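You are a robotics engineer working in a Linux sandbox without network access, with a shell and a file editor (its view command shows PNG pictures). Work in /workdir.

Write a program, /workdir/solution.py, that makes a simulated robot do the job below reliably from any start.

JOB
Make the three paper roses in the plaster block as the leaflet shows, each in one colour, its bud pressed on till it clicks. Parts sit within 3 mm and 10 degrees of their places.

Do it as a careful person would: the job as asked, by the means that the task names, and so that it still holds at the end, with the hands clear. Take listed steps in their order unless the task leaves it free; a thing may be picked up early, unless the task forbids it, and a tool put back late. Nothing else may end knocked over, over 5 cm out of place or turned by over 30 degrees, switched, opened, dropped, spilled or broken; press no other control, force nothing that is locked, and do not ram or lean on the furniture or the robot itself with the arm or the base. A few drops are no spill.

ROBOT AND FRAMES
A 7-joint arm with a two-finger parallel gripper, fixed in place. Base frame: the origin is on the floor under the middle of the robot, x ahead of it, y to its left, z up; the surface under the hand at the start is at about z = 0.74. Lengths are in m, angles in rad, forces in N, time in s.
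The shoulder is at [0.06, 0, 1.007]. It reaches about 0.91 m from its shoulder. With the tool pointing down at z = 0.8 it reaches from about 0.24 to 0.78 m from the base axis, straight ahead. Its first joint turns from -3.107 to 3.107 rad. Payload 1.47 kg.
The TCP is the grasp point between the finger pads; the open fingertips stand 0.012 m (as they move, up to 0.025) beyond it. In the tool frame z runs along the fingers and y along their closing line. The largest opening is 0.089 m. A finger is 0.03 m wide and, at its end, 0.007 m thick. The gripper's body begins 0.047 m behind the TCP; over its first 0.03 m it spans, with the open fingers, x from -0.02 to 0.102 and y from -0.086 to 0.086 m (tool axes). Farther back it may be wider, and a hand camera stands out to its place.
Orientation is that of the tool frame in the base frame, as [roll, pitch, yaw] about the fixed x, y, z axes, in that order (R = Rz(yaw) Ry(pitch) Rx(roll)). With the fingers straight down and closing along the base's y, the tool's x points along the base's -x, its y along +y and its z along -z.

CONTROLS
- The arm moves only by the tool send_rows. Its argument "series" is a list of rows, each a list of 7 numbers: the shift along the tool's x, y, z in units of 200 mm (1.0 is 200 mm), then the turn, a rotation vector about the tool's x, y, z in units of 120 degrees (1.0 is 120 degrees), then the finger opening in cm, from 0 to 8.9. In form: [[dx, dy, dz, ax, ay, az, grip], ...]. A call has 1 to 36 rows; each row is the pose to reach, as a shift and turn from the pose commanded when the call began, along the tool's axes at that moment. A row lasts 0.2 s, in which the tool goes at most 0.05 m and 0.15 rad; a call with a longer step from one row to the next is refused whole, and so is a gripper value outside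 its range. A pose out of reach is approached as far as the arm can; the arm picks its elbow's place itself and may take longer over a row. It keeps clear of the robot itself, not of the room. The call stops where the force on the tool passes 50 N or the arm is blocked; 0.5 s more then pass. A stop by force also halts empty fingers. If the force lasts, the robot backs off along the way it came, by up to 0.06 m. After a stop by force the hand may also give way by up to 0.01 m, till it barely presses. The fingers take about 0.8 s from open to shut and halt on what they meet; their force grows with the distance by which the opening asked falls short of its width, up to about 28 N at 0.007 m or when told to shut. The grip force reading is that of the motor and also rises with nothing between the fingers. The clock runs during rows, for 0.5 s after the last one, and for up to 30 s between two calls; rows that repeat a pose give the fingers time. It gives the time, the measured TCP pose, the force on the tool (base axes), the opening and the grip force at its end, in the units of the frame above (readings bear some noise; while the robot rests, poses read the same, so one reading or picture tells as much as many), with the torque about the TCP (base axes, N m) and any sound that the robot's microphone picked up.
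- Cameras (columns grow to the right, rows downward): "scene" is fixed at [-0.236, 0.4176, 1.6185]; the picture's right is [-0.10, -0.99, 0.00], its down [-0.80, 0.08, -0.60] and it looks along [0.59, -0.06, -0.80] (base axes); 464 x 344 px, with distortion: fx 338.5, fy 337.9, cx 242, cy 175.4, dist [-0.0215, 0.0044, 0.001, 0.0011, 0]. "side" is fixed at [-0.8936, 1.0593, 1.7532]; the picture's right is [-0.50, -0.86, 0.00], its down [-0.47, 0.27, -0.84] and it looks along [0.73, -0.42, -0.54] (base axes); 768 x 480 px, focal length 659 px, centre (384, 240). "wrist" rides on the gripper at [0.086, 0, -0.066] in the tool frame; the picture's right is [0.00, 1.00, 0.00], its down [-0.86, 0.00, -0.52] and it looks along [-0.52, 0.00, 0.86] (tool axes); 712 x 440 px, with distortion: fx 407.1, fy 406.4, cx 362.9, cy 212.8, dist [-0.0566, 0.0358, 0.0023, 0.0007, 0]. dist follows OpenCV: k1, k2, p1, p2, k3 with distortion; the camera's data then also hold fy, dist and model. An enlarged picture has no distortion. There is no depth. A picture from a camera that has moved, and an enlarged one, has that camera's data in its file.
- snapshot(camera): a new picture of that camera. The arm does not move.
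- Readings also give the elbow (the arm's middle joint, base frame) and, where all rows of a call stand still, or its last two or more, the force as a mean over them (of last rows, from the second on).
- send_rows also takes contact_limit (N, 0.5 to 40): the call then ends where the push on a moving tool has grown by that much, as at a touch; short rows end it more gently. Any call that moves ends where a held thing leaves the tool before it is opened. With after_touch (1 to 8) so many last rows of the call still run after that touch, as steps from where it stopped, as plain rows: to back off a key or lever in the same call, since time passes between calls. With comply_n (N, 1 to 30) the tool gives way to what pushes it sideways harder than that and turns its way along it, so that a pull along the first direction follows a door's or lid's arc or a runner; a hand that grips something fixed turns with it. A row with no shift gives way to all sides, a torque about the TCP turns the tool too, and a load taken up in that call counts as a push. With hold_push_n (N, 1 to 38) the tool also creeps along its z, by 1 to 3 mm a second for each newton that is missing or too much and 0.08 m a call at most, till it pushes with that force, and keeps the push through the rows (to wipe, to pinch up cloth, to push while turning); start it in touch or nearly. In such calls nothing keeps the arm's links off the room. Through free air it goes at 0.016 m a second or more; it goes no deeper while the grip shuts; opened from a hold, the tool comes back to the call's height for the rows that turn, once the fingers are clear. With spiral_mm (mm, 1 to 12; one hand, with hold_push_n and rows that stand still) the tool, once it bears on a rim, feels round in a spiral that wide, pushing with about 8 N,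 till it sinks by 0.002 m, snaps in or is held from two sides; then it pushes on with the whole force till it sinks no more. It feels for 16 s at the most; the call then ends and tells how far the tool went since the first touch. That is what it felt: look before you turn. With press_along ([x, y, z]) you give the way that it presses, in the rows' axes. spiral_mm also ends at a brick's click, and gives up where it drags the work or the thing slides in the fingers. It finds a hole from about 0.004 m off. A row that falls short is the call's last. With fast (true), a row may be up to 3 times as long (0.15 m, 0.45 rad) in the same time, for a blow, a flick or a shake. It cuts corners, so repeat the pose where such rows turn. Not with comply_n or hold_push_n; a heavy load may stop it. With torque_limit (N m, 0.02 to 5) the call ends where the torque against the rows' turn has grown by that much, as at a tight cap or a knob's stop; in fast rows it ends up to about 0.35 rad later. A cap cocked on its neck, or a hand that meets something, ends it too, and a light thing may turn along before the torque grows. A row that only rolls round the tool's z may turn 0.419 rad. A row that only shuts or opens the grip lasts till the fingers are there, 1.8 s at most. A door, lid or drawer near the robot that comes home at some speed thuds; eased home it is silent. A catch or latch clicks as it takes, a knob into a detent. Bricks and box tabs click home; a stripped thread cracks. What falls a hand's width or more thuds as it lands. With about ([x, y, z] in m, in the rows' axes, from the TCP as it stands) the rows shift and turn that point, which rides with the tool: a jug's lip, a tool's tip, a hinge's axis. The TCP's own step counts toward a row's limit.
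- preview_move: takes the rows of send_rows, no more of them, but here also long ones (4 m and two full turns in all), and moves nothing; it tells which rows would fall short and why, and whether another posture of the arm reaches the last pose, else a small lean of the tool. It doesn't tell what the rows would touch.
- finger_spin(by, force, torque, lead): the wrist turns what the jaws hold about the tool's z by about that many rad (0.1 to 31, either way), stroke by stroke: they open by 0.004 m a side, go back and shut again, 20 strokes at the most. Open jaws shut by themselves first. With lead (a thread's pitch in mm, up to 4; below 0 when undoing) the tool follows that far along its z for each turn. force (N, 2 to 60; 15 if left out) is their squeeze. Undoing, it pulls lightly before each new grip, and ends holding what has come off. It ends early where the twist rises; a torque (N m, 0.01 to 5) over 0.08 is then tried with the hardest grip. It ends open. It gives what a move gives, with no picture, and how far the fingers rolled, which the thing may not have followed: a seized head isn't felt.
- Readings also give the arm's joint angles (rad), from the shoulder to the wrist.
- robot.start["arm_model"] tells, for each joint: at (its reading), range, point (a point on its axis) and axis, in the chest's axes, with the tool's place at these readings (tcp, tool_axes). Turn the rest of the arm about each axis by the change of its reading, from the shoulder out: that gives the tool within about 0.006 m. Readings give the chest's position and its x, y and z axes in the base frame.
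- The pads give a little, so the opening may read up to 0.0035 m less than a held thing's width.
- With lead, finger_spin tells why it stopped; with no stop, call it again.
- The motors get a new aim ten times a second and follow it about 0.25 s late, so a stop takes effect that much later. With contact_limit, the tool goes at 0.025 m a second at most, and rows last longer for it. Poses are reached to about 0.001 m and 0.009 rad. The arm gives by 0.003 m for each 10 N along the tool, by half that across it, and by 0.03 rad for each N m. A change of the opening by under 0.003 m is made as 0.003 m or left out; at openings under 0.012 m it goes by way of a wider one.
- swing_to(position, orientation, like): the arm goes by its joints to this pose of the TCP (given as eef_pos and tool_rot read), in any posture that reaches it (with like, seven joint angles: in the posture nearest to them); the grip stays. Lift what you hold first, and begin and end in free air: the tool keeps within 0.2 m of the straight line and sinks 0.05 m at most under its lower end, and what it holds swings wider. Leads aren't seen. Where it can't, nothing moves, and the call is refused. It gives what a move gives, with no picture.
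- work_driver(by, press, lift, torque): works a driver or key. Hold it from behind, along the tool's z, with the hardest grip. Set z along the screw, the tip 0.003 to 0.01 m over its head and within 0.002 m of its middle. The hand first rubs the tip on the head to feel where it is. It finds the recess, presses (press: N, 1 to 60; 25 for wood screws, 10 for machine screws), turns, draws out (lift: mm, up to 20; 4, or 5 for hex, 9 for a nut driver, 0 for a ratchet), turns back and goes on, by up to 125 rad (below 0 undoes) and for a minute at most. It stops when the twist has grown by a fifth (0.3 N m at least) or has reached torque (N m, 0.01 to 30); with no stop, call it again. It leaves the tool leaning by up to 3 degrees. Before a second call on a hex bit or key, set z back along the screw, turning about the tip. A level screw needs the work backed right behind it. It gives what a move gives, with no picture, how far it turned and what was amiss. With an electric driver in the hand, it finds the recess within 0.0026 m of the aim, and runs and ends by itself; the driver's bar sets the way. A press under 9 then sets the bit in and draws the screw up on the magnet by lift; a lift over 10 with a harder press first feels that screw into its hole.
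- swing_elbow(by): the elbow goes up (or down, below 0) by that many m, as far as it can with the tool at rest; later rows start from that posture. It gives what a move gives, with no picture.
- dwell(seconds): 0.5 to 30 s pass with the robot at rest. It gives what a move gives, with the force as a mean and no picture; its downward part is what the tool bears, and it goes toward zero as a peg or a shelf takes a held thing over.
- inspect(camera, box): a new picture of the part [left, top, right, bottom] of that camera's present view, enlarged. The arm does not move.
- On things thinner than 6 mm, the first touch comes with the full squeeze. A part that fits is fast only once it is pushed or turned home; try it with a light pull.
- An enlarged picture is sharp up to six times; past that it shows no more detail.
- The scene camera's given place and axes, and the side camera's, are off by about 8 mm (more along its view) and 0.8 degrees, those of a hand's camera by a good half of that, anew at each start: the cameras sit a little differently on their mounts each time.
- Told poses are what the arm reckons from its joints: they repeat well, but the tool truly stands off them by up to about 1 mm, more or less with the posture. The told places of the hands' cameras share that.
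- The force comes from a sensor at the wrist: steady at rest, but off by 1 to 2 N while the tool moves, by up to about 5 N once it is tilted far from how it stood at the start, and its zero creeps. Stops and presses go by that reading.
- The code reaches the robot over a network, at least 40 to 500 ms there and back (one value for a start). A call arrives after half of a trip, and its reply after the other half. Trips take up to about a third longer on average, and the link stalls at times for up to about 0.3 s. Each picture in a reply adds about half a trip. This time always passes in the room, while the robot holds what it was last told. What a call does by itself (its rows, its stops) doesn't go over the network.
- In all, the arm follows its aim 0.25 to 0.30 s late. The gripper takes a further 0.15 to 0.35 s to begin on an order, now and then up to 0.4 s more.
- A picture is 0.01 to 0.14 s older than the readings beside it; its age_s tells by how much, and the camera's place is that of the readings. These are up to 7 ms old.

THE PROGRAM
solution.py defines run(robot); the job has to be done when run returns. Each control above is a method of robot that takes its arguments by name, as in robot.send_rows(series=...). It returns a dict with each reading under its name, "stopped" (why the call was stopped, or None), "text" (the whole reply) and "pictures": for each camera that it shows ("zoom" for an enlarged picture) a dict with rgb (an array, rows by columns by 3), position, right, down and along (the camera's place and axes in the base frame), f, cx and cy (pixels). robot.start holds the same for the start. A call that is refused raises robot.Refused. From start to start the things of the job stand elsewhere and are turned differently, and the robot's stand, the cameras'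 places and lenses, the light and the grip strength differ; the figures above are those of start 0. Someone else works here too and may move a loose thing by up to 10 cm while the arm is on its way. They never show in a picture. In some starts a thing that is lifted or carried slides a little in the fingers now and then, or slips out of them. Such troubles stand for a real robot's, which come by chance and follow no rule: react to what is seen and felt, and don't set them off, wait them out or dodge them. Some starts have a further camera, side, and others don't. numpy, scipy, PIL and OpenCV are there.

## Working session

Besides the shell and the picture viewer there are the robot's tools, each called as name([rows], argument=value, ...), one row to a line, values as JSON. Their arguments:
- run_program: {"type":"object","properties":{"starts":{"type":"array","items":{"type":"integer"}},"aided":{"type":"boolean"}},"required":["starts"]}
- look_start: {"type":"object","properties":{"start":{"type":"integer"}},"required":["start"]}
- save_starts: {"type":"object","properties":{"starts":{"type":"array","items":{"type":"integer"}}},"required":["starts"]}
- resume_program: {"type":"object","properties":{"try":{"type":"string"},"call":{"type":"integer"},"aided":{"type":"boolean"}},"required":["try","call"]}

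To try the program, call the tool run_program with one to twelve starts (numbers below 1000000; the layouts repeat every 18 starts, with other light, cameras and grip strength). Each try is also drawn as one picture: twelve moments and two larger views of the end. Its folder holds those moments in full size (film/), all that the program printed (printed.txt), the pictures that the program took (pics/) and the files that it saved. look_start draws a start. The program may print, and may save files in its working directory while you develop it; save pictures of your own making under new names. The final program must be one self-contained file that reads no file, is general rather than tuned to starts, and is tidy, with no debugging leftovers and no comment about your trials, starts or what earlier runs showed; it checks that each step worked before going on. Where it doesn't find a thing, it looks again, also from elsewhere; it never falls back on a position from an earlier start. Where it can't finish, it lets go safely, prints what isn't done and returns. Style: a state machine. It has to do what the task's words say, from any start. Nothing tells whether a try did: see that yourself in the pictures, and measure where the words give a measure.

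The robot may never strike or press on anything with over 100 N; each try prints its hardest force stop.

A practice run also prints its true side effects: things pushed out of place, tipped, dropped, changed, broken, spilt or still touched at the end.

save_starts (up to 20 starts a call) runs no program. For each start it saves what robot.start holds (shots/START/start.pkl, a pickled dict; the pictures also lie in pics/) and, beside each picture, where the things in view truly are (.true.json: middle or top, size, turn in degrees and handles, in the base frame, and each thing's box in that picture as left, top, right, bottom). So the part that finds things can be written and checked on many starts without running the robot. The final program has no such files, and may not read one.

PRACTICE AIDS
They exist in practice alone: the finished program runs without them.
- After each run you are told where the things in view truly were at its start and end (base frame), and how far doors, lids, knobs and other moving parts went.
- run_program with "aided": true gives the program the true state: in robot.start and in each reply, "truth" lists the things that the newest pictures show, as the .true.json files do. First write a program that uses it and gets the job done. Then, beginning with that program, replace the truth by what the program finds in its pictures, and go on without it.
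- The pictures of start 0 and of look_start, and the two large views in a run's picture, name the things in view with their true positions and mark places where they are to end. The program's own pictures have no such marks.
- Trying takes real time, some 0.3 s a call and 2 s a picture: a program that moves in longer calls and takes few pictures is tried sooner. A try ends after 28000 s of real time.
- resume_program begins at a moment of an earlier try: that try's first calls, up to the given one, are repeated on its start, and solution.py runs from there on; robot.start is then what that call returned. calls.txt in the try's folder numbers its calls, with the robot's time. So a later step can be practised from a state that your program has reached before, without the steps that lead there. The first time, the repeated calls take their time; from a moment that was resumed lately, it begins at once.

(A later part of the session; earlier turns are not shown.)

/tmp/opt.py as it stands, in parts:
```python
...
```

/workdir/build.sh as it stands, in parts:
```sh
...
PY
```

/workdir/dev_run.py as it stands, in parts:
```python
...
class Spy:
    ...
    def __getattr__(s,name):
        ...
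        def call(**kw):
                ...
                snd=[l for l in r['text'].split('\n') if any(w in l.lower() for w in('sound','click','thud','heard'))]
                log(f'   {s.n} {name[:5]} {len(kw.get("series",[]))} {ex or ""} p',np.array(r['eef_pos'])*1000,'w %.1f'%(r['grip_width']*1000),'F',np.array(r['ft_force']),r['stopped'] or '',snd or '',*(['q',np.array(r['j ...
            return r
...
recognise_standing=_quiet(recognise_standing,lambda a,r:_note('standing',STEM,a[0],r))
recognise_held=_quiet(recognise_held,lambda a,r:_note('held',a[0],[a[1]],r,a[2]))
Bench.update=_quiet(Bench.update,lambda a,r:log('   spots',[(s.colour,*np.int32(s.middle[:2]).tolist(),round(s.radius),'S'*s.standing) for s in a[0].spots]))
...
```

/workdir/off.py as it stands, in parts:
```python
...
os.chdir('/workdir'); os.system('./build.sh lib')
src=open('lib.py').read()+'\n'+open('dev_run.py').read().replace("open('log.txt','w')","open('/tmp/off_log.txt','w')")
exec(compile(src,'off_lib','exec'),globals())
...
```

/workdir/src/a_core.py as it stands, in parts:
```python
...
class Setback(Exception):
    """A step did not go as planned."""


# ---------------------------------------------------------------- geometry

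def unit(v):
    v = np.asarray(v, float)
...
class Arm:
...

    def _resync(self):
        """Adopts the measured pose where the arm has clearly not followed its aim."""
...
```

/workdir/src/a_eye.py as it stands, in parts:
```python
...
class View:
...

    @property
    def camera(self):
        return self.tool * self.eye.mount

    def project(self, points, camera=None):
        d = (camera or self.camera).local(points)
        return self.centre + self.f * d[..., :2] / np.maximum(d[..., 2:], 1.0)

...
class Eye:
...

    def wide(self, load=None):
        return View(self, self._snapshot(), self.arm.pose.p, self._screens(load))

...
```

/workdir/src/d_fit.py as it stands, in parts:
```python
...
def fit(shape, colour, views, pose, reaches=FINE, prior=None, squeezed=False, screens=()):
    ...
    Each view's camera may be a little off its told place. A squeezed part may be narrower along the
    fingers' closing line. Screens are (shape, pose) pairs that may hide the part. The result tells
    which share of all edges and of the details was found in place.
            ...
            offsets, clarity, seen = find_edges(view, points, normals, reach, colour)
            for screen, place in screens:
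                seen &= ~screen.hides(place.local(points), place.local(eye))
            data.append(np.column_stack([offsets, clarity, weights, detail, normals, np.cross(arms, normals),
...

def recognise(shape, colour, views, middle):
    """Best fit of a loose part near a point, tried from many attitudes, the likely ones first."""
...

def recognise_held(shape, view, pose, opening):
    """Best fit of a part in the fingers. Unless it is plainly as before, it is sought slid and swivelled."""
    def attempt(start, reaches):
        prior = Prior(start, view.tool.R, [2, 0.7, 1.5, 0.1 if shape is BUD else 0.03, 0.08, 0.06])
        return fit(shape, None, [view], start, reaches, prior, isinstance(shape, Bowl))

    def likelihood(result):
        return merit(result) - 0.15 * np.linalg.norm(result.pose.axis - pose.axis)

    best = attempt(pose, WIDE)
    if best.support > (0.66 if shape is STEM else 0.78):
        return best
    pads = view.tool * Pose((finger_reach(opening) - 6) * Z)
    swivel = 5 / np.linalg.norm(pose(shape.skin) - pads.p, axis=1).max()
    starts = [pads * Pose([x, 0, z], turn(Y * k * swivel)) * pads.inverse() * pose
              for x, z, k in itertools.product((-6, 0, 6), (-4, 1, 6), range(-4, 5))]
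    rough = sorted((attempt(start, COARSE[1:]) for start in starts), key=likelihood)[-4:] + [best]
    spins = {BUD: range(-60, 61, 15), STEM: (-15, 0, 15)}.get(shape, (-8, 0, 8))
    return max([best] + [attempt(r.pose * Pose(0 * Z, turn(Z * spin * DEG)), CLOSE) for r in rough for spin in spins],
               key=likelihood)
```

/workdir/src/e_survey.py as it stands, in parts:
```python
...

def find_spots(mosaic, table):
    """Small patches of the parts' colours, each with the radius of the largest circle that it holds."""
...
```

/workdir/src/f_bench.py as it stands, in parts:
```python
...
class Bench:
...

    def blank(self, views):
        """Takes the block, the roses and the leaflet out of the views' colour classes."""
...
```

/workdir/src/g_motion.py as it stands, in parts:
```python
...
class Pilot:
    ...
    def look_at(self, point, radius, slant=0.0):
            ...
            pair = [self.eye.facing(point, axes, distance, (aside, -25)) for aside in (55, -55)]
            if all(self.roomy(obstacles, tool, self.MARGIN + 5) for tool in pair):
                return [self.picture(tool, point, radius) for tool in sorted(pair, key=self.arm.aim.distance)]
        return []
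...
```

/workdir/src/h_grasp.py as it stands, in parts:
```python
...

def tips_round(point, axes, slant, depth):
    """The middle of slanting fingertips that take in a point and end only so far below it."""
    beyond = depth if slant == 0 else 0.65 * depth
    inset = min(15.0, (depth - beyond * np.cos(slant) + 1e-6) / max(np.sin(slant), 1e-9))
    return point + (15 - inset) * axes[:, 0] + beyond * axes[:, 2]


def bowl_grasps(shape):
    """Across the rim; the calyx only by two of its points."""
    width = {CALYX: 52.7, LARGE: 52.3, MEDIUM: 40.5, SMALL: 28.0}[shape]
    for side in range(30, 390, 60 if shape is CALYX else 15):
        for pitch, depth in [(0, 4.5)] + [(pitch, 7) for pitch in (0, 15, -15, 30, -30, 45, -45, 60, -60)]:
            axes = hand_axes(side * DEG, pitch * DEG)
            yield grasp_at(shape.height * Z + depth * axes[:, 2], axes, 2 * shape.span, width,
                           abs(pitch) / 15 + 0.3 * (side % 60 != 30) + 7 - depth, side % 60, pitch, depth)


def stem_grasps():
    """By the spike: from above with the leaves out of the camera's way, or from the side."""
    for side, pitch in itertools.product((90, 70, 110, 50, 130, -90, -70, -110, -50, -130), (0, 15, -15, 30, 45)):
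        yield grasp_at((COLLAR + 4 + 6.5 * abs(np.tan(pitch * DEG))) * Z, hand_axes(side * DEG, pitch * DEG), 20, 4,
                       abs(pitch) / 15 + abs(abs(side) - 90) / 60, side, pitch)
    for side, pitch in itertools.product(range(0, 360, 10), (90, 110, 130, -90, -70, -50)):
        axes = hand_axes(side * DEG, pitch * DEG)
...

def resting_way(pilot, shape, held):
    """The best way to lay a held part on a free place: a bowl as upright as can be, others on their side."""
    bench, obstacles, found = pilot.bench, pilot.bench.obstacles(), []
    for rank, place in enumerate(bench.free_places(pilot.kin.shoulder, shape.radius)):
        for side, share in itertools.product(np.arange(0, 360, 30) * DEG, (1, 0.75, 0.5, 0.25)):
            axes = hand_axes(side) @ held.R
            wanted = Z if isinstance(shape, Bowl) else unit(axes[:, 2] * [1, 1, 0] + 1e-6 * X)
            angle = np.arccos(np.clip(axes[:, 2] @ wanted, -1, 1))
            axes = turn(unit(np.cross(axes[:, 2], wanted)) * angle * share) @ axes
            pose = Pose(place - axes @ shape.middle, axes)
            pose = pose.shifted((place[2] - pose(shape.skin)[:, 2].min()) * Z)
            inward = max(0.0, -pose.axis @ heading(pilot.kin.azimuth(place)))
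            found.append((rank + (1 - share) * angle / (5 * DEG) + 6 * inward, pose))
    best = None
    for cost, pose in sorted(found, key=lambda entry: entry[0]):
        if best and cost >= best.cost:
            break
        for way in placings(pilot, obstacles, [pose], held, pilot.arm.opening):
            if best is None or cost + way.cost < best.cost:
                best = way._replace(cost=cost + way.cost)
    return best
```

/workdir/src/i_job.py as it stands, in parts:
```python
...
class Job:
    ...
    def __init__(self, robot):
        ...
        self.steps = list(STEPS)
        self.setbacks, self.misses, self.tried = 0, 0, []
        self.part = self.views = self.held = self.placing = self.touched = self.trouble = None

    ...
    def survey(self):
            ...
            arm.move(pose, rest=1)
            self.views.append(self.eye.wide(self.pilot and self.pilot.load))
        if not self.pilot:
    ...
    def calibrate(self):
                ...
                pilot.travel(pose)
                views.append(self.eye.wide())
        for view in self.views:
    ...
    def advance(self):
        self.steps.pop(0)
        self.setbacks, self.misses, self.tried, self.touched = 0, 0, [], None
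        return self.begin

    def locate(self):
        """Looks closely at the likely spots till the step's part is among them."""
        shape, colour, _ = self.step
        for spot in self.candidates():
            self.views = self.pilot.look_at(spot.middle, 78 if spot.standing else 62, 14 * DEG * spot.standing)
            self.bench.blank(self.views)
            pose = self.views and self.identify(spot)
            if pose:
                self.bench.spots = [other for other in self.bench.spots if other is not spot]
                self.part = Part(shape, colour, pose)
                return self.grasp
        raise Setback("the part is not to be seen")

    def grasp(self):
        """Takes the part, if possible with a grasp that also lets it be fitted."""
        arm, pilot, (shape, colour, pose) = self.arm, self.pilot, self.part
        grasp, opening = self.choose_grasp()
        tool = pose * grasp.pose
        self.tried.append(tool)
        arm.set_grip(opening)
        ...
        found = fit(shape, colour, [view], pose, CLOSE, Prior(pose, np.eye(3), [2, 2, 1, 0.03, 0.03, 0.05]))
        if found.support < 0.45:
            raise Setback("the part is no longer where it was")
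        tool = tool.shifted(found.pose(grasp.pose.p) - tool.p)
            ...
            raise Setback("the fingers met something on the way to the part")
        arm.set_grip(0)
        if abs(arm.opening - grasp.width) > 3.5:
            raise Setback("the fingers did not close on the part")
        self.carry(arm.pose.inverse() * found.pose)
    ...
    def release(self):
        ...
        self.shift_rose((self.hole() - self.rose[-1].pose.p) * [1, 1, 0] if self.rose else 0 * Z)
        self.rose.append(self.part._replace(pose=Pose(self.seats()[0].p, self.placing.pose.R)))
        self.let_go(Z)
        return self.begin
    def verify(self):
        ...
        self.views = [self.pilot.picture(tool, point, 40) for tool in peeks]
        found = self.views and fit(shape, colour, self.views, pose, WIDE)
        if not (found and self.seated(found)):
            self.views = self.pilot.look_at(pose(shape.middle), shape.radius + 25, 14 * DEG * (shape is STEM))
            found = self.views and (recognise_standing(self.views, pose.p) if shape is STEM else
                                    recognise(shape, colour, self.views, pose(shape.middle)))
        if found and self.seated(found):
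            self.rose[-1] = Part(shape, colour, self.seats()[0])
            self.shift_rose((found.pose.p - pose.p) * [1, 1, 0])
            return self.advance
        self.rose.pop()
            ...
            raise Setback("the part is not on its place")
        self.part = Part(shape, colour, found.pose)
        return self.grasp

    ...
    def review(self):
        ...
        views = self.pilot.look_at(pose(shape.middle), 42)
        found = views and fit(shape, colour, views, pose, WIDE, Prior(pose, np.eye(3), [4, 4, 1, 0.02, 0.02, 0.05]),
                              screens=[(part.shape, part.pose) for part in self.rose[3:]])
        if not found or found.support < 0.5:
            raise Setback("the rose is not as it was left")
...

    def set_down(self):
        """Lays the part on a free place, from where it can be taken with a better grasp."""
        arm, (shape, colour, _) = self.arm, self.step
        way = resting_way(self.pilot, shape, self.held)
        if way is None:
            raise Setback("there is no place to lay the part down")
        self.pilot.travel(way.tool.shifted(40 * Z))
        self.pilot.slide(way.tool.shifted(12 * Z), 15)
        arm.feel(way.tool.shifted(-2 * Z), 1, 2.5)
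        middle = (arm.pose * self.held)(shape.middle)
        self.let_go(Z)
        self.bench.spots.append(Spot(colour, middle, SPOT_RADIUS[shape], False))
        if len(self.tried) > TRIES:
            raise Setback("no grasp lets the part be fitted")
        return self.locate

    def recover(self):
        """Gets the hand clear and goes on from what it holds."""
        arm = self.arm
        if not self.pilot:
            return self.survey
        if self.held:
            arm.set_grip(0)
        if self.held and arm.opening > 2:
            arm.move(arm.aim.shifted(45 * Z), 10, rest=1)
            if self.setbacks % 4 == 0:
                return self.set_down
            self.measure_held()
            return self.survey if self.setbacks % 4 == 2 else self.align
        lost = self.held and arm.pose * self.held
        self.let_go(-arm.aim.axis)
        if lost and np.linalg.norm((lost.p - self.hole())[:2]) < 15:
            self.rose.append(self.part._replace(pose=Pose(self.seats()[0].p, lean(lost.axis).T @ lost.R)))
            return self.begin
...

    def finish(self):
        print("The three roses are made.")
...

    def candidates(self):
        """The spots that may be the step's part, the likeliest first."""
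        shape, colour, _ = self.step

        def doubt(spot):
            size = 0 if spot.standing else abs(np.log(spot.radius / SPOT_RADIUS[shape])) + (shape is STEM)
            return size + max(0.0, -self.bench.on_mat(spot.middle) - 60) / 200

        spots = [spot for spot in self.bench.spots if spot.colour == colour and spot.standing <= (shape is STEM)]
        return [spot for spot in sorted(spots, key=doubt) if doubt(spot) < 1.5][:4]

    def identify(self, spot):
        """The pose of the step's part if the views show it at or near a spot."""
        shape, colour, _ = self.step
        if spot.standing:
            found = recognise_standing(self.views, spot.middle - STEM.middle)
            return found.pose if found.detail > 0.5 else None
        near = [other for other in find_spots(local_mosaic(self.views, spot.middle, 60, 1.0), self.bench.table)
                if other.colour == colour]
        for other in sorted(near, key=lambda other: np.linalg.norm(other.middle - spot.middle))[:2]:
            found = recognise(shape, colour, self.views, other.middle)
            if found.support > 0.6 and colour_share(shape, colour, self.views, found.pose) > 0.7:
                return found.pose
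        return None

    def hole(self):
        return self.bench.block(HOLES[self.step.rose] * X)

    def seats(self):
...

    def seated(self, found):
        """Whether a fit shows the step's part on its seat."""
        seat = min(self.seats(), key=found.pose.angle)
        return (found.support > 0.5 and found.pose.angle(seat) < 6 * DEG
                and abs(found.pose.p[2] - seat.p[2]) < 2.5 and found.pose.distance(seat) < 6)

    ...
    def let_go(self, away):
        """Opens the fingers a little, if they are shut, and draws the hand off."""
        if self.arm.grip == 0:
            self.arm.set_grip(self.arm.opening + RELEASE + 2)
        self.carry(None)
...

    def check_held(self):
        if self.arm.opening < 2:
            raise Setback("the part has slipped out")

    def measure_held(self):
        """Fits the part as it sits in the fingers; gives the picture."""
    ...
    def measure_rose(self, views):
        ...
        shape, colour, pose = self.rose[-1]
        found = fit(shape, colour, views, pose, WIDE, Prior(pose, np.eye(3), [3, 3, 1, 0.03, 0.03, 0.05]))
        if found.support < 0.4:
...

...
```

View /workdir/v/a.png

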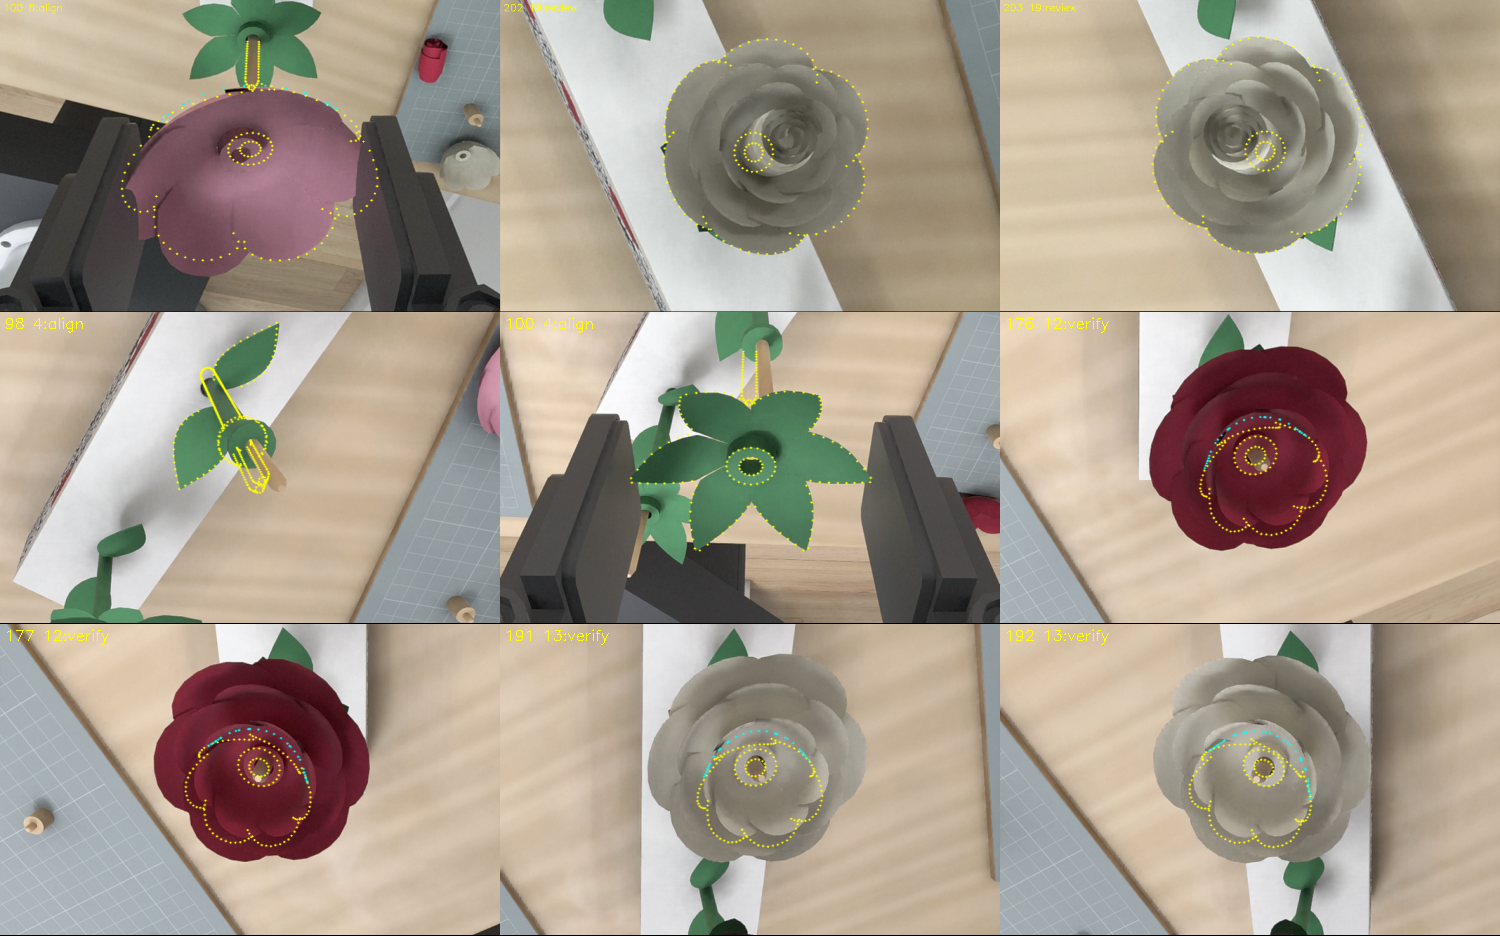

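```bash
cd /workdir && cp -r src /tmp/src_v2 && python3 - <<'E'
def sub(p,a,b,n=1):
    s=open(p).read(); assert s.count(a)>=1,(p,a); open(p,'w').write(s.replace(a,b) if n==0 else s.replace(a,b,n))
def between(p,a,b,new):
    s=open(p).read(); i=s.index(a); j=s.index(b,i) if b else len(s); open(p,'w').write(s[:i]+new+s[j:])
# ---- core
p='src/a_core.py'
sub(p,'''    """A step did not go as planned."""
''','''    """A step did not go as planned."""


class Slip(Setback):
    """The part is gone from the fingers, or sits in them in an unknown way."""
''')
sub(p,'''    @property
    def force(self):''','''    @property
    def pinches(self):
        """Whether something keeps the fingers from the opening asked."""
        return self.opening > self.grip + 1.5

    @property
    def force(self):''')
sub(p,'''    def _resync(self):''','''    def pinch(self, width):
        """Shuts the fingers on a thing of about this width, asking only a few mm less than they find."""
        self.set_grip(width - 4.5)
        while self.opening < self.grip + 2.8 and self.grip > max(0.0, width - 9):
            self.set_grip(self.grip - 3.2)

    def _resync(self):''')
# ---- fits
p='src/d_fit.py'
between(p,'def recognise(shape','def recognise_held','''def seek(shape, colour, views, pose, spread, screens=()):
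    """Best fit of a part that keeps about its attitude, from places up to 6 mm round a pose."""
    asides = [radius * heading(side) for radius in (3, 6) for side in np.arange(0, 2 * np.pi, 3 / radius)]
    fits = []
    for aside, reaches in [(0 * Z, FINE), (0 * Z, WIDE)] + [(aside, FINE) for aside in asides]:
        start = pose.shifted(aside)
        fits.append(fit(shape, colour, views, start, reaches, Prior(start, np.eye(3), spread), screens=screens))
        if fits[-1].support > 0.8:
            break
    return max(fits, key=merit)


def recognise(shape, colour, views, middle):
    """Best fit of a loose ring or bud near a point, tried from many attitudes, the likely ones first."""
    def start(R):
        return Pose(middle - R @ shape.middle, R)

    if isinstance(shape, Bowl):
        groups = [[(0, 1), (25, 6), (180, 1)], [(50, 10), (75, 12), (100, 12)], [(125, 10), (155, 6)]]
        spins = np.array([0, 20, -20]) * DEG
    else:
        groups = [[(90, 18)], [(0, 1), (65, 12), (115, 12), (180, 1)], [(35, 8), (145, 8)]]
        spins = np.arange(0, 360, 20) * DEG
    fits = []
    for group in groups:
        attitudes = [turn(heading(side) * tilt * DEG) for tilt, count in group
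                     for side in np.arange(count) * 2 * np.pi / count]
        rough = sorted((fit(shape, colour, views, start(R), COARSE) for R in attitudes), key=merit)[-5:]
        fits += [fit(shape, colour, views, r.pose * Pose(0 * Z, turn(Z * spin)), CLOSE)
                 for r in rough for spin in spins]
        if max(fits, key=merit).support > 0.75:
            break
    return max(fits, key=merit)


def recognise_standing(views, foot):
    """Best fit of a stem that stands about upright on or beside a point."""
    def attempt(pose, reaches):
        return fit(STEM, None, views, pose, reaches, Prior(pose, np.eye(3), [4, 4, 2, 0.02, 0.02, 0.5]))

    fits = []
    for aside in (0 * Z, 5 * X, -5 * X, 5 * Y, -5 * Y):
        rough = [attempt(Pose(foot + aside, turn(Z * spin)), COARSE) for spin in np.arange(0, 360, 30) * DEG]
        fits += [attempt(r.pose, FINE) for r in sorted(rough, key=merit)[-3:]]
        if max(fits, key=merit).detail > 0.75:
            break
    return max(fits, key=merit)


def recognise_lying(views, middle, side):
    """Best fit of a stem whose green length lies about level through a point, along a heading."""
    fits = []
    for slopes, spins in (((0,), (0, 180)), ((0, 15, -15, 30, -30), range(0, 360, 30))):
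        attitudes = [turn(Z * (side + end)) @ turn(Y * (90 + slope) * DEG) @ turn(Z * (90 + spin) * DEG)
                     for end in (0, np.pi) for slope in slopes for spin in spins]
        rough = [fit(STEM, None, views, Pose(middle - R @ Z * COLLAR / 2, R), COARSE) for R in attitudes]
        fits += [fit(STEM, None, views, r.pose, WIDE) for r in sorted(rough, key=merit)[-4:]]
        if max(fits, key=merit).support > 0.7:
            break
    return max(fits, key=merit)


''')
between(p,'def recognise_held',None,'''def recognise_held(shape, view, pose, opening):
    """Best fit of a part in the fingers. Unless it is plainly as before, it is sought slid and swivelled."""
    def attempt(start, reaches):
        prior = Prior(start, view.tool.R, [2, 0.7, 1.5, 0.03 if shape is STEM else 0.1, 0.08, 0.06])
        return fit(shape, None, [view], start, reaches, prior, isinstance(shape, Bowl))

    def likelihood(result):
        return merit(result) - 0.15 * np.linalg.norm(result.pose.axis - pose.axis)

    best = attempt(pose, WIDE)
    if best.support > 0.76:
        return best
    pads = view.tool * Pose((finger_reach(opening) - 6) * Z)
    swivel = 5 / np.linalg.norm(pose(shape.skin) - pads.p, axis=1).max()
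    rolls = (-1, 0, 1) if isinstance(shape, Bowl) else (0,)
    starts = [pads * Pose([x, 0, z], turn(swivel * np.array([roll, pitch, 0]))) * pads.inverse() * pose
              for x, z, roll, pitch in itertools.product((-6, 0, 6), (-5, 0, 5), rolls, range(-4, 5))]
    rough = sorted((attempt(start, COARSE[1:]) for start in starts), key=likelihood)[-4:] + [best]
    spins = {BUD: range(-60, 61, 15), STEM: (-15, 0, 15)}.get(shape, (-8, 0, 8))
    fits = [attempt(r.pose * Pose(0 * Z, turn(Z * spin * DEG)), CLOSE) for r in rough for spin in spins]
    return max(fits + [best], key=likelihood)
''')
# ---- survey
p='src/e_survey.py'
sub(p,'''def find_spots(mosaic, table):''','''def find_lying_stem(views, point, table):
    """Best fit of a stem along the best green line near a point."""
    def shaft(u, v):
        return (abs(u) < COLLAR / 2) * np.select([abs(v) < 3, abs(v) < 9], [1.0, -0.1])

    mosaic, height = local_mosaic(views, point, 100, 1.5), table + 13
    _, place, angle = mosaic.match(mosaic.shares(height)[GREEN], shaft, 58, np.arange(0, 180, 2) * DEG)
    return recognise_lying(views, np.r_[place, height], angle)


def find_spots(mosaic, table):''')
# ---- grasps
p='src/h_grasp.py'
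between(p,'def tips_round','def stem_grasps','''def tips_round(point, axes, slant, depth):
    """The middle of slanting fingertips that take in a point and end only so far below it."""
    beyond = depth if slant == 0 else 0.65 * depth
    inset = min(15.0, (depth - beyond * np.cos(slant) + 1e-6) / max(abs(np.sin(slant)), 1e-9))
    return point + np.sign(slant) * (15 - inset) * axes[:, 0] + beyond * axes[:, 2]


def bowl_grasps(shape):
    """Across the rim, the calyx only by two of its points; or from the back, slanting so as to turn it over."""
    width = {CALYX: 52.7, LARGE: 52.5, MEDIUM: 40.7, SMALL: 28.0}[shape]
    for side in range(30, 390, 60 if shape is CALYX else 15):
        cost = 0.3 * (side % 60 != 30)
        for pitch, depth in [(0, 4.5)] + [(pitch, 7) for pitch in (0, 15, -15, 30, -30, 45, -45, 60, -60)]:
            axes = hand_axes(side * DEG, pitch * DEG)
            yield grasp_at(shape.height * Z + depth * axes[:, 2], axes, 2 * shape.span, width,
                           cost + abs(pitch) / 15 + 7 - depth, side % 60, pitch, depth)
        for pitch, awkwardness in ((-33, 2), (-22, 5), (58, 2), (45, 5)):
            axes = np.diag([1, -1, -1]) @ hand_axes(side * DEG, pitch * DEG)
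            yield grasp_at(tips_round((shape.height - 5) * Z, axes, pitch * DEG, 3.8), axes, 2 * shape.span, width,
                           cost + awkwardness, pitch)


''')
between(p,'def resting_way',None,'''def resting_way(pilot, shape, held):
    """The best way to lay a held part on a free place: a bowl as upright as can be, others on their side."""
    bench, obstacles, found = pilot.bench, pilot.bench.obstacles(), []
    for rank, place in enumerate(bench.free_places(pilot.kin.shoulder, shape.radius)):
        for side, pitch in itertools.product(range(0, 360, 30), (-42, -35, -25, -12, 0, 15, 30, 45, 57, 65, 72)):
            axes = hand_axes(side * DEG, pitch * DEG) @ held.R
            pose = Pose(place - axes @ shape.middle, axes)
            pose = pose.shifted((place[2] - pose(shape.skin)[:, 2].min()) * Z)
            wrong = pose.tilt if isinstance(shape, Bowl) else abs(pose.tilt - np.pi / 2)
            inward = max(0.0, -pose.axis @ heading(pilot.kin.azimuth(place))) * (shape is BUD)
            found.append((rank + wrong / (3 * DEG) + 6 * inward, pose))
    best = None
    for cost, pose in sorted(found, key=lambda entry: entry[0]):
        if best and cost >= best.cost:
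            break
        for way in placings(pilot, obstacles, [pose], held, pilot.arm.opening):
            roomy = bench.clearance(obstacles, way.tool.shifted(50 * Z), OPEN) > 5
            if roomy and (best is None or cost + way.cost < best.cost):
                best = way._replace(cost=cost + way.cost)
    return best
''')
# ---- job
p='src/i_job.py'
sub(p,"self.setbacks, self.misses, self.tried = 0, 0, []\n","self.setbacks, self.misses, self.tried, self.searched = 0, 0, [], []\n")
sub(p,"self.setbacks, self.misses, self.tried, self.touched = 0, 0, [], None","self.setbacks, self.misses, self.tried, self.searched, self.touched = 0, 0, [], [], None")
sub(p,"self.eye.wide(self.pilot and self.pilot.load)","self.eye.wide()")
between(p,'    def locate(self):','    def grasp(self):','''    def locate(self):
        """Looks closely at the likely spots till the step's part is among them, at last at its seat."""
        shape, colour, _ = self.step
        for spot in self.candidates():
            self.searched.append(spot.middle)
            radius = 78 if spot.standing else 100 if shape is STEM else 62
            self.views = self.pilot.look_at(spot.middle, radius, 14 * DEG * spot.standing)
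            self.bench.blank(self.views)
            pose = self.views and self.identify(spot)
            if pose:
                self.bench.forget(spot, pose(shape.skin))
                self.part = Part(shape, colour, pose)
                return self.grasp
        if self.setbacks % 2 == 0:
            raise Setback("the part is not to be seen")
        self.rose.append(Part(shape, colour, self.seats()[0]))
        return self.begin

''')
sub(p,'''        arm.set_grip(0)
        if abs(arm.opening - grasp.width) > 3.5:
''','''        arm.pinch(grasp.width)
        if not arm.pinches:
''')
sub(p,'''        found = self.views and fit(shape, colour, self.views, pose, WIDE)
        if not (found and self.seated(found)):
            self.views = self.pilot.look_at(pose(shape.middle), shape.radius + 25, 14 * DEG * (shape is STEM))
            found = self.views and (recognise_standing(self.views, pose.p) if shape is STEM else
                                    recognise(shape, colour, self.views, pose(shape.middle)))
''','''        found = self.views and seek(shape, colour, self.views, pose, [3, 3, 3, 0.1, 0.1, 0.3])
        if not (found and self.seated(found)):
            self.views = self.pilot.look_at(pose(shape.middle), shape.radius + 25, 14 * DEG * (shape is STEM))
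            found = self.views and (recognise_standing(self.views, pose.p) if shape is STEM else
                                    recognise(shape, colour, self.views, pose(shape.middle)))
''')
sub(p,'''            self.shift_rose((found.pose.p - pose.p) * [1, 1, 0])
            return self.advance''','''            top = (shape is STEM) * COLLAR * Z
            self.shift_rose((found.pose(top) - pose(top)) * [1, 1, 0])
            return self.advance''')
sub(p,'''        self.part = Part(shape, colour, found.pose)
        return self.grasp''','''        self.part = Part(shape, colour, found.pose.shifted(np.clip(pose.p[2] - found.pose.p[2], 0, 3) * Z))
        return self.grasp''')
sub(p,'''        found = views and fit(shape, colour, views, pose, WIDE, Prior(pose, np.eye(3), [4, 4, 1, 0.02, 0.02, 0.05]),
                              screens=[(part.shape, part.pose) for part in self.rose[3:]])
        if not found or found.support < 0.5:''','''        found = views and seek(shape, colour, views, pose, [3, 3, 1, 0.02, 0.02, 0.05], self.rose[3:])
        if not found or found.support < 0.4:''')
between(p,'    def set_down(self):','    def finish(self):','''    def set_down(self):
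        """Lays the part on a free place, to be taken with a better grasp; opens wide, in case it is caught."""
        arm, (shape, colour, _) = self.arm, self.step
        way = resting_way(self.pilot, shape, self.held)
        if way is None:
            raise Setback("there is no place to lay the part down")
        self.pilot.travel(way.tool.shifted(40 * Z))
        arm.feel(way.tool.shifted(-2 * Z), 2, 2.5)
        middle = (arm.pose * self.held)(shape.middle)
        self.let_go(Z)
        arm.set_grip(OPEN)
        self.bench.spots.append(Spot(colour, middle, SPOT_RADIUS[shape], False))
        self.searched = []
        if len(self.tried) > TRIES:
            raise Setback("no grasp lets the part be fitted")
        return self.survey if self.setbacks else self.begin

    def recover(self):
        """Gets the hand clear. A part that is still held well is tried again; else the bench is mapped anew."""
        arm = self.arm
        if not self.pilot:
            return self.survey
        if not self.held:
            self.let_go(-arm.aim.axis)
            return self.survey
        if arm.aim.p[2] < self.mouth()[2] + STEM.height + 40:
            arm.move(arm.aim.shifted(45 * Z), 10, rest=1)
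        if isinstance(self.trouble, Slip) or not arm.pinches or self.setbacks % 3 == 0:
            return self.set_down
        self.measure_held()
        return self.align

''')
between(p,'    def candidates(self):','    def hole(self):','''    def candidates(self):
        """The spots that may be the step's part, the likeliest and least searched first."""
        shape, colour, _ = self.step

        def doubt(spot):
            size = 0 if spot.standing else abs(np.log(spot.radius / SPOT_RADIUS[shape])) + 0.5 * (shape is STEM)
            looks = sum(np.linalg.norm(spot.middle - old) < 20 for old in self.searched)
            return size + 0.4 * looks + max(0.0, -self.bench.on_mat(spot.middle) - 100) / 300

        spots = [spot for spot in self.bench.spots if spot.colour == colour and spot.standing <= (shape is STEM)]
        return [spot for spot in sorted(spots, key=doubt) if doubt(spot) < 1 + 0.5 * self.setbacks][:4]

    def identify(self, spot):
        """The pose of the step's part if the views show it at or near a spot."""
        shape, colour, _ = self.step
        if shape is STEM:
            found = (recognise_standing(self.views, spot.middle - STEM.middle) if spot.standing else
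                     find_lying_stem(self.views, spot.middle, self.bench.table))
            return found.pose if min(found.support, found.detail) > 0.5 else None
        near = [other for other in find_spots(local_mosaic(self.views, spot.middle, 60, 1.0), self.bench.table)
                if other.colour == colour]
        for other in sorted(near, key=lambda other: np.linalg.norm(other.middle - spot.middle))[:2]:
            found = recognise(shape, colour, self.views, other.middle)
            if found.support > 0.55 and colour_share(shape, colour, self.views, found.pose) > 0.6:
                return found.pose
        return None

''')
sub(p,'''        return (found.support > 0.5 and found.pose.angle(seat) < 6 * DEG
                and abs(found.pose.p[2] - seat.p[2]) < 2.5 and found.pose.distance(seat) < 6)''','''        return (found.support > 0.5 and found.pose.angle(seat) < (8.5 if self.setbacks else 6) * DEG
                and found.pose.p[2] - seat.p[2] < 2.5 and found.pose.distance(seat) < 7)''')
sub(p,'''        """Opens the fingers a little, if they are shut, and draws the hand off."""
        if self.arm.grip == 0:
''','''        """Opens the fingers a little, if they hold something, and draws the hand off."""
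        if self.arm.pinches:
''')
between(p,'    def check_held(self):','    def measure_held','''    def check_held(self):
        if not self.arm.pinches:
            raise Slip("the part has slipped out")

''')
sub(p,'''        if found.support < 0.45:
            raise Setback("the part is not in the fingers as it should be")''','''        if found.support < 0.5:
            raise Slip("the part is not in the fingers as it should be")''')
sub(p,'''        found = fit(shape, colour, views, pose, WIDE, Prior(pose, np.eye(3), [3, 3, 1, 0.03, 0.03, 0.05]))
''','''        found = seek(shape, colour, views, pose, [3, 3, 1, 0.03, 0.03, 0.05])
''')
sub(p,'''        stem = self.rose[0].pose
        prior = Prior(stem, np.eye(3), [1.2, 1.2, 0.2 if self.touched else 0.7, 0.005, 0.005, 1e-3])
        found = fit(SPIKE, None, views, stem, FINE, prior, screens=[(p.shape, p.pose) for p in self.rose[1:]])
        if found.support > 0.5:
''','''        spread = [1.2, 1.2, 0.2 if self.touched else 0.7, 0.005, 0.005, 1e-3]
        found = seek(SPIKE, None, views, self.rose[0].pose, spread, self.rose[1:])
        if found.support > 0.5:
''')
sub('src/d_fit.py','''            for screen, place in screens:
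                seen &= ~screen.hides(place.local(points), place.local(eye))''','''            for screen in screens:
                seen &= ~screen.shape.hides(screen.pose.local(points), screen.pose.local(eye))''')
sub('src/d_fit.py',"Screens are (shape, pose) pairs that may hide the part.","Screens are other parts that may hide it.")
p='src/f_bench.py'
sub(p,'''    def blank(self, views):''','''    def forget(self, spot, points):
        """Drops a spot, and those of its colour that lie on a part given by its points."""
        self.spots = [other for other in self.spots if other is not spot and not (
            other.colour == spot.colour and cdist([other.middle[:2]], points[:, :2]).min() < 6)]

    def blank(self, views):''')
p='src/g_motion.py'
sub(p,'''            if all(self.roomy(obstacles, tool, self.MARGIN + 5) for tool in pair):
                return [self.picture(tool, point, radius) for tool in sorted(pair, key=self.arm.aim.distance)]''','''            if all(self.roomy(obstacles, tool, self.MARGIN + 5) for tool in pair):
                return [self.picture(tool, point, radius) for tool in sorted(pair, key=self.arm.aim.distance)]''')
sub('src/a_eye.py','''    def wide(self, load=None):
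        return View(self, self._snapshot(), self.arm.pose.p, self._screens(load))''','''    def wide(self):
        return View(self, self._snapshot(), self.arm.pose.p, self._screens(None))''')
# ---- dev
p='dev_run.py'
sub(p,"recognise_held=","seek=_quiet(seek,lambda a,r:_note('seek',a[0],a[2],r,a[3]))\nrecognise_lying=_quiet(recognise_lying,lambda a,r:_note('lying',STEM,a[0],r))\nrecognise_held=")
sub(p,"'w %.1f'%(r['grip_width']*1000)","'w %.1f/%.0f'%(r['grip_width']*1000,r['grasp_force'])")
E
./build.sh lib; python3 -c "import lib"; grep -n "def seek" -A14 src/d_fit.py | head -5
```

```text
91:def seek(shape, colour, views, pose, spread, screens=()):
92-    """Best fit of a part that keeps about its attitude, from places up to 6 mm round a pose."""
93-    asides = [radius * heading(side) for radius in (3, 6) for side in np.arange(0, 2 * np.pi, 3 / radius)]
94-    fits = []
95-    for aside, reaches in [(0 * Z, FINE), (0 * Z, WIDE)] + [(aside, FINE) for aside in asides]:
```

```bash
cd /workdir && cat > ed.py <<'E'
def sub(p,a,b,n=1):
    p='/workdir/'+p; s=open(p).read(); assert s.count(a)>=1,(p,a); open(p,'w').write(s.replace(a,b) if n==0 else s.replace(a,b,n))
def between(p,a,b,new):
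    p='/workdir/'+p; s=open(p).read(); i=s.index(a); j=s.index(b,i) if b else len(s); open(p,'w').write(s[:i]+new+s[j:])
E
python3 - <<'E'
from ed import *
p='src/i_job.py'
sub(p,'''        if arm.aim.p[2] < self.mouth()[2] + STEM.height + 40:
            arm.move(arm.aim.shifted(45 * Z), 10, rest=1)
''','''        offset = (arm.pose * self.held).p - self.mouth()
        arm.move(arm.aim.shifted(np.clip(35 - offset[2], 1, 80) * Z), 10, rest=1)
        if not arm.pinches and np.linalg.norm(offset[:2]) < 30 and self.rose[-1:] != [self.seated_part()]:
            self.rose.append(self.seated_part())
''')
sub(p,"if not arm.pinches and np.linalg.norm(offset[:2]) < 30 and self.rose[-1:] != [self.seated_part()]:\n            self.rose.append(self.seated_part())","if not arm.pinches and np.linalg.norm(offset[:2]) < 30:\n            self.assume_seated()")
sub(p,'''        self.rose.append(Part(shape, colour, self.seats()[0]))
        return self.begin''','''        self.assume_seated()
        return self.begin''')
sub(p,'''    def seated(self, found):''','''    def assume_seated(self):
        """Puts the step's part on its seat in the map, where it will be checked next."""
        shape, colour, _ = self.step
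        self.rose[:] = [part for part in self.rose if part.shape is not shape] + [Part(shape, colour, self.seats()[0])]

    def seated(self, found):''')
sub(p,'''        self.rose.append(self.part._replace(pose=Pose(self.seats()[0].p, self.placing.pose.R)))
''','''        self.assume_seated()
''') if False else None
sub(p,'''        if not arm.pinches:
            raise Setback("the fingers did not close''','''        if not arm.pinches or arm.opening > max(grasp.size, grasp.width) + 3:
            raise Setback("the fingers did not close''')
E
cat > inj.py <<'E'
_align=Job.align; _rng=None; _done=set()
def align(j):
    global _rng
    a=j.arm; k=len(STEPS)-len(j.steps)
    if _rng is None: _rng=np.random.default_rng(int(abs(j.bench.block.p[0])*100)+DEV.get('seed',0))
    if k not in _done:
        _done.add(k)
        if _rng.random()<DEV.get('p',{}).get(k//3,0):
            here=(a.pose*j.held).p
            for _ in range(30):
                s=_rng.uniform(*DEV.get('span',(0.05,0.8))); p=here+s*(j.mouth()-here); p[2]=j.bench.table+_rng.uniform(110,230)
                R=a.aim.R@turn(Y*_rng.uniform(-35,65)*DEG*(j.step.shape not in(STEM,BUD)))@turn(X*_rng.uniform(-20,20)*DEG)
                tool=Pose(p-R@j.held.p,R)
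                if j.pilot.roomy(j.bench.obstacles(),tool,28):
                    j.pilot.travel(tool); g=a.grip; a.set_grip(g+30); a.set_grip(g)
                    raise Setback(f'INJECTED drop at {np.int32(p)}')
    return _align(j)
Job.align=align; _state('align')
E
echo "TRIES=7; DEV['p']={0:.45,1:.35,2:.35,3:.35,4:.35,5:.25}" > /tmp/opt.py; ./build.sh dev_run.py inj.py /tmp/opt.py; python3 -c "import ast;ast.parse(open('solution.py').read())"
```

```text
(no output)
```

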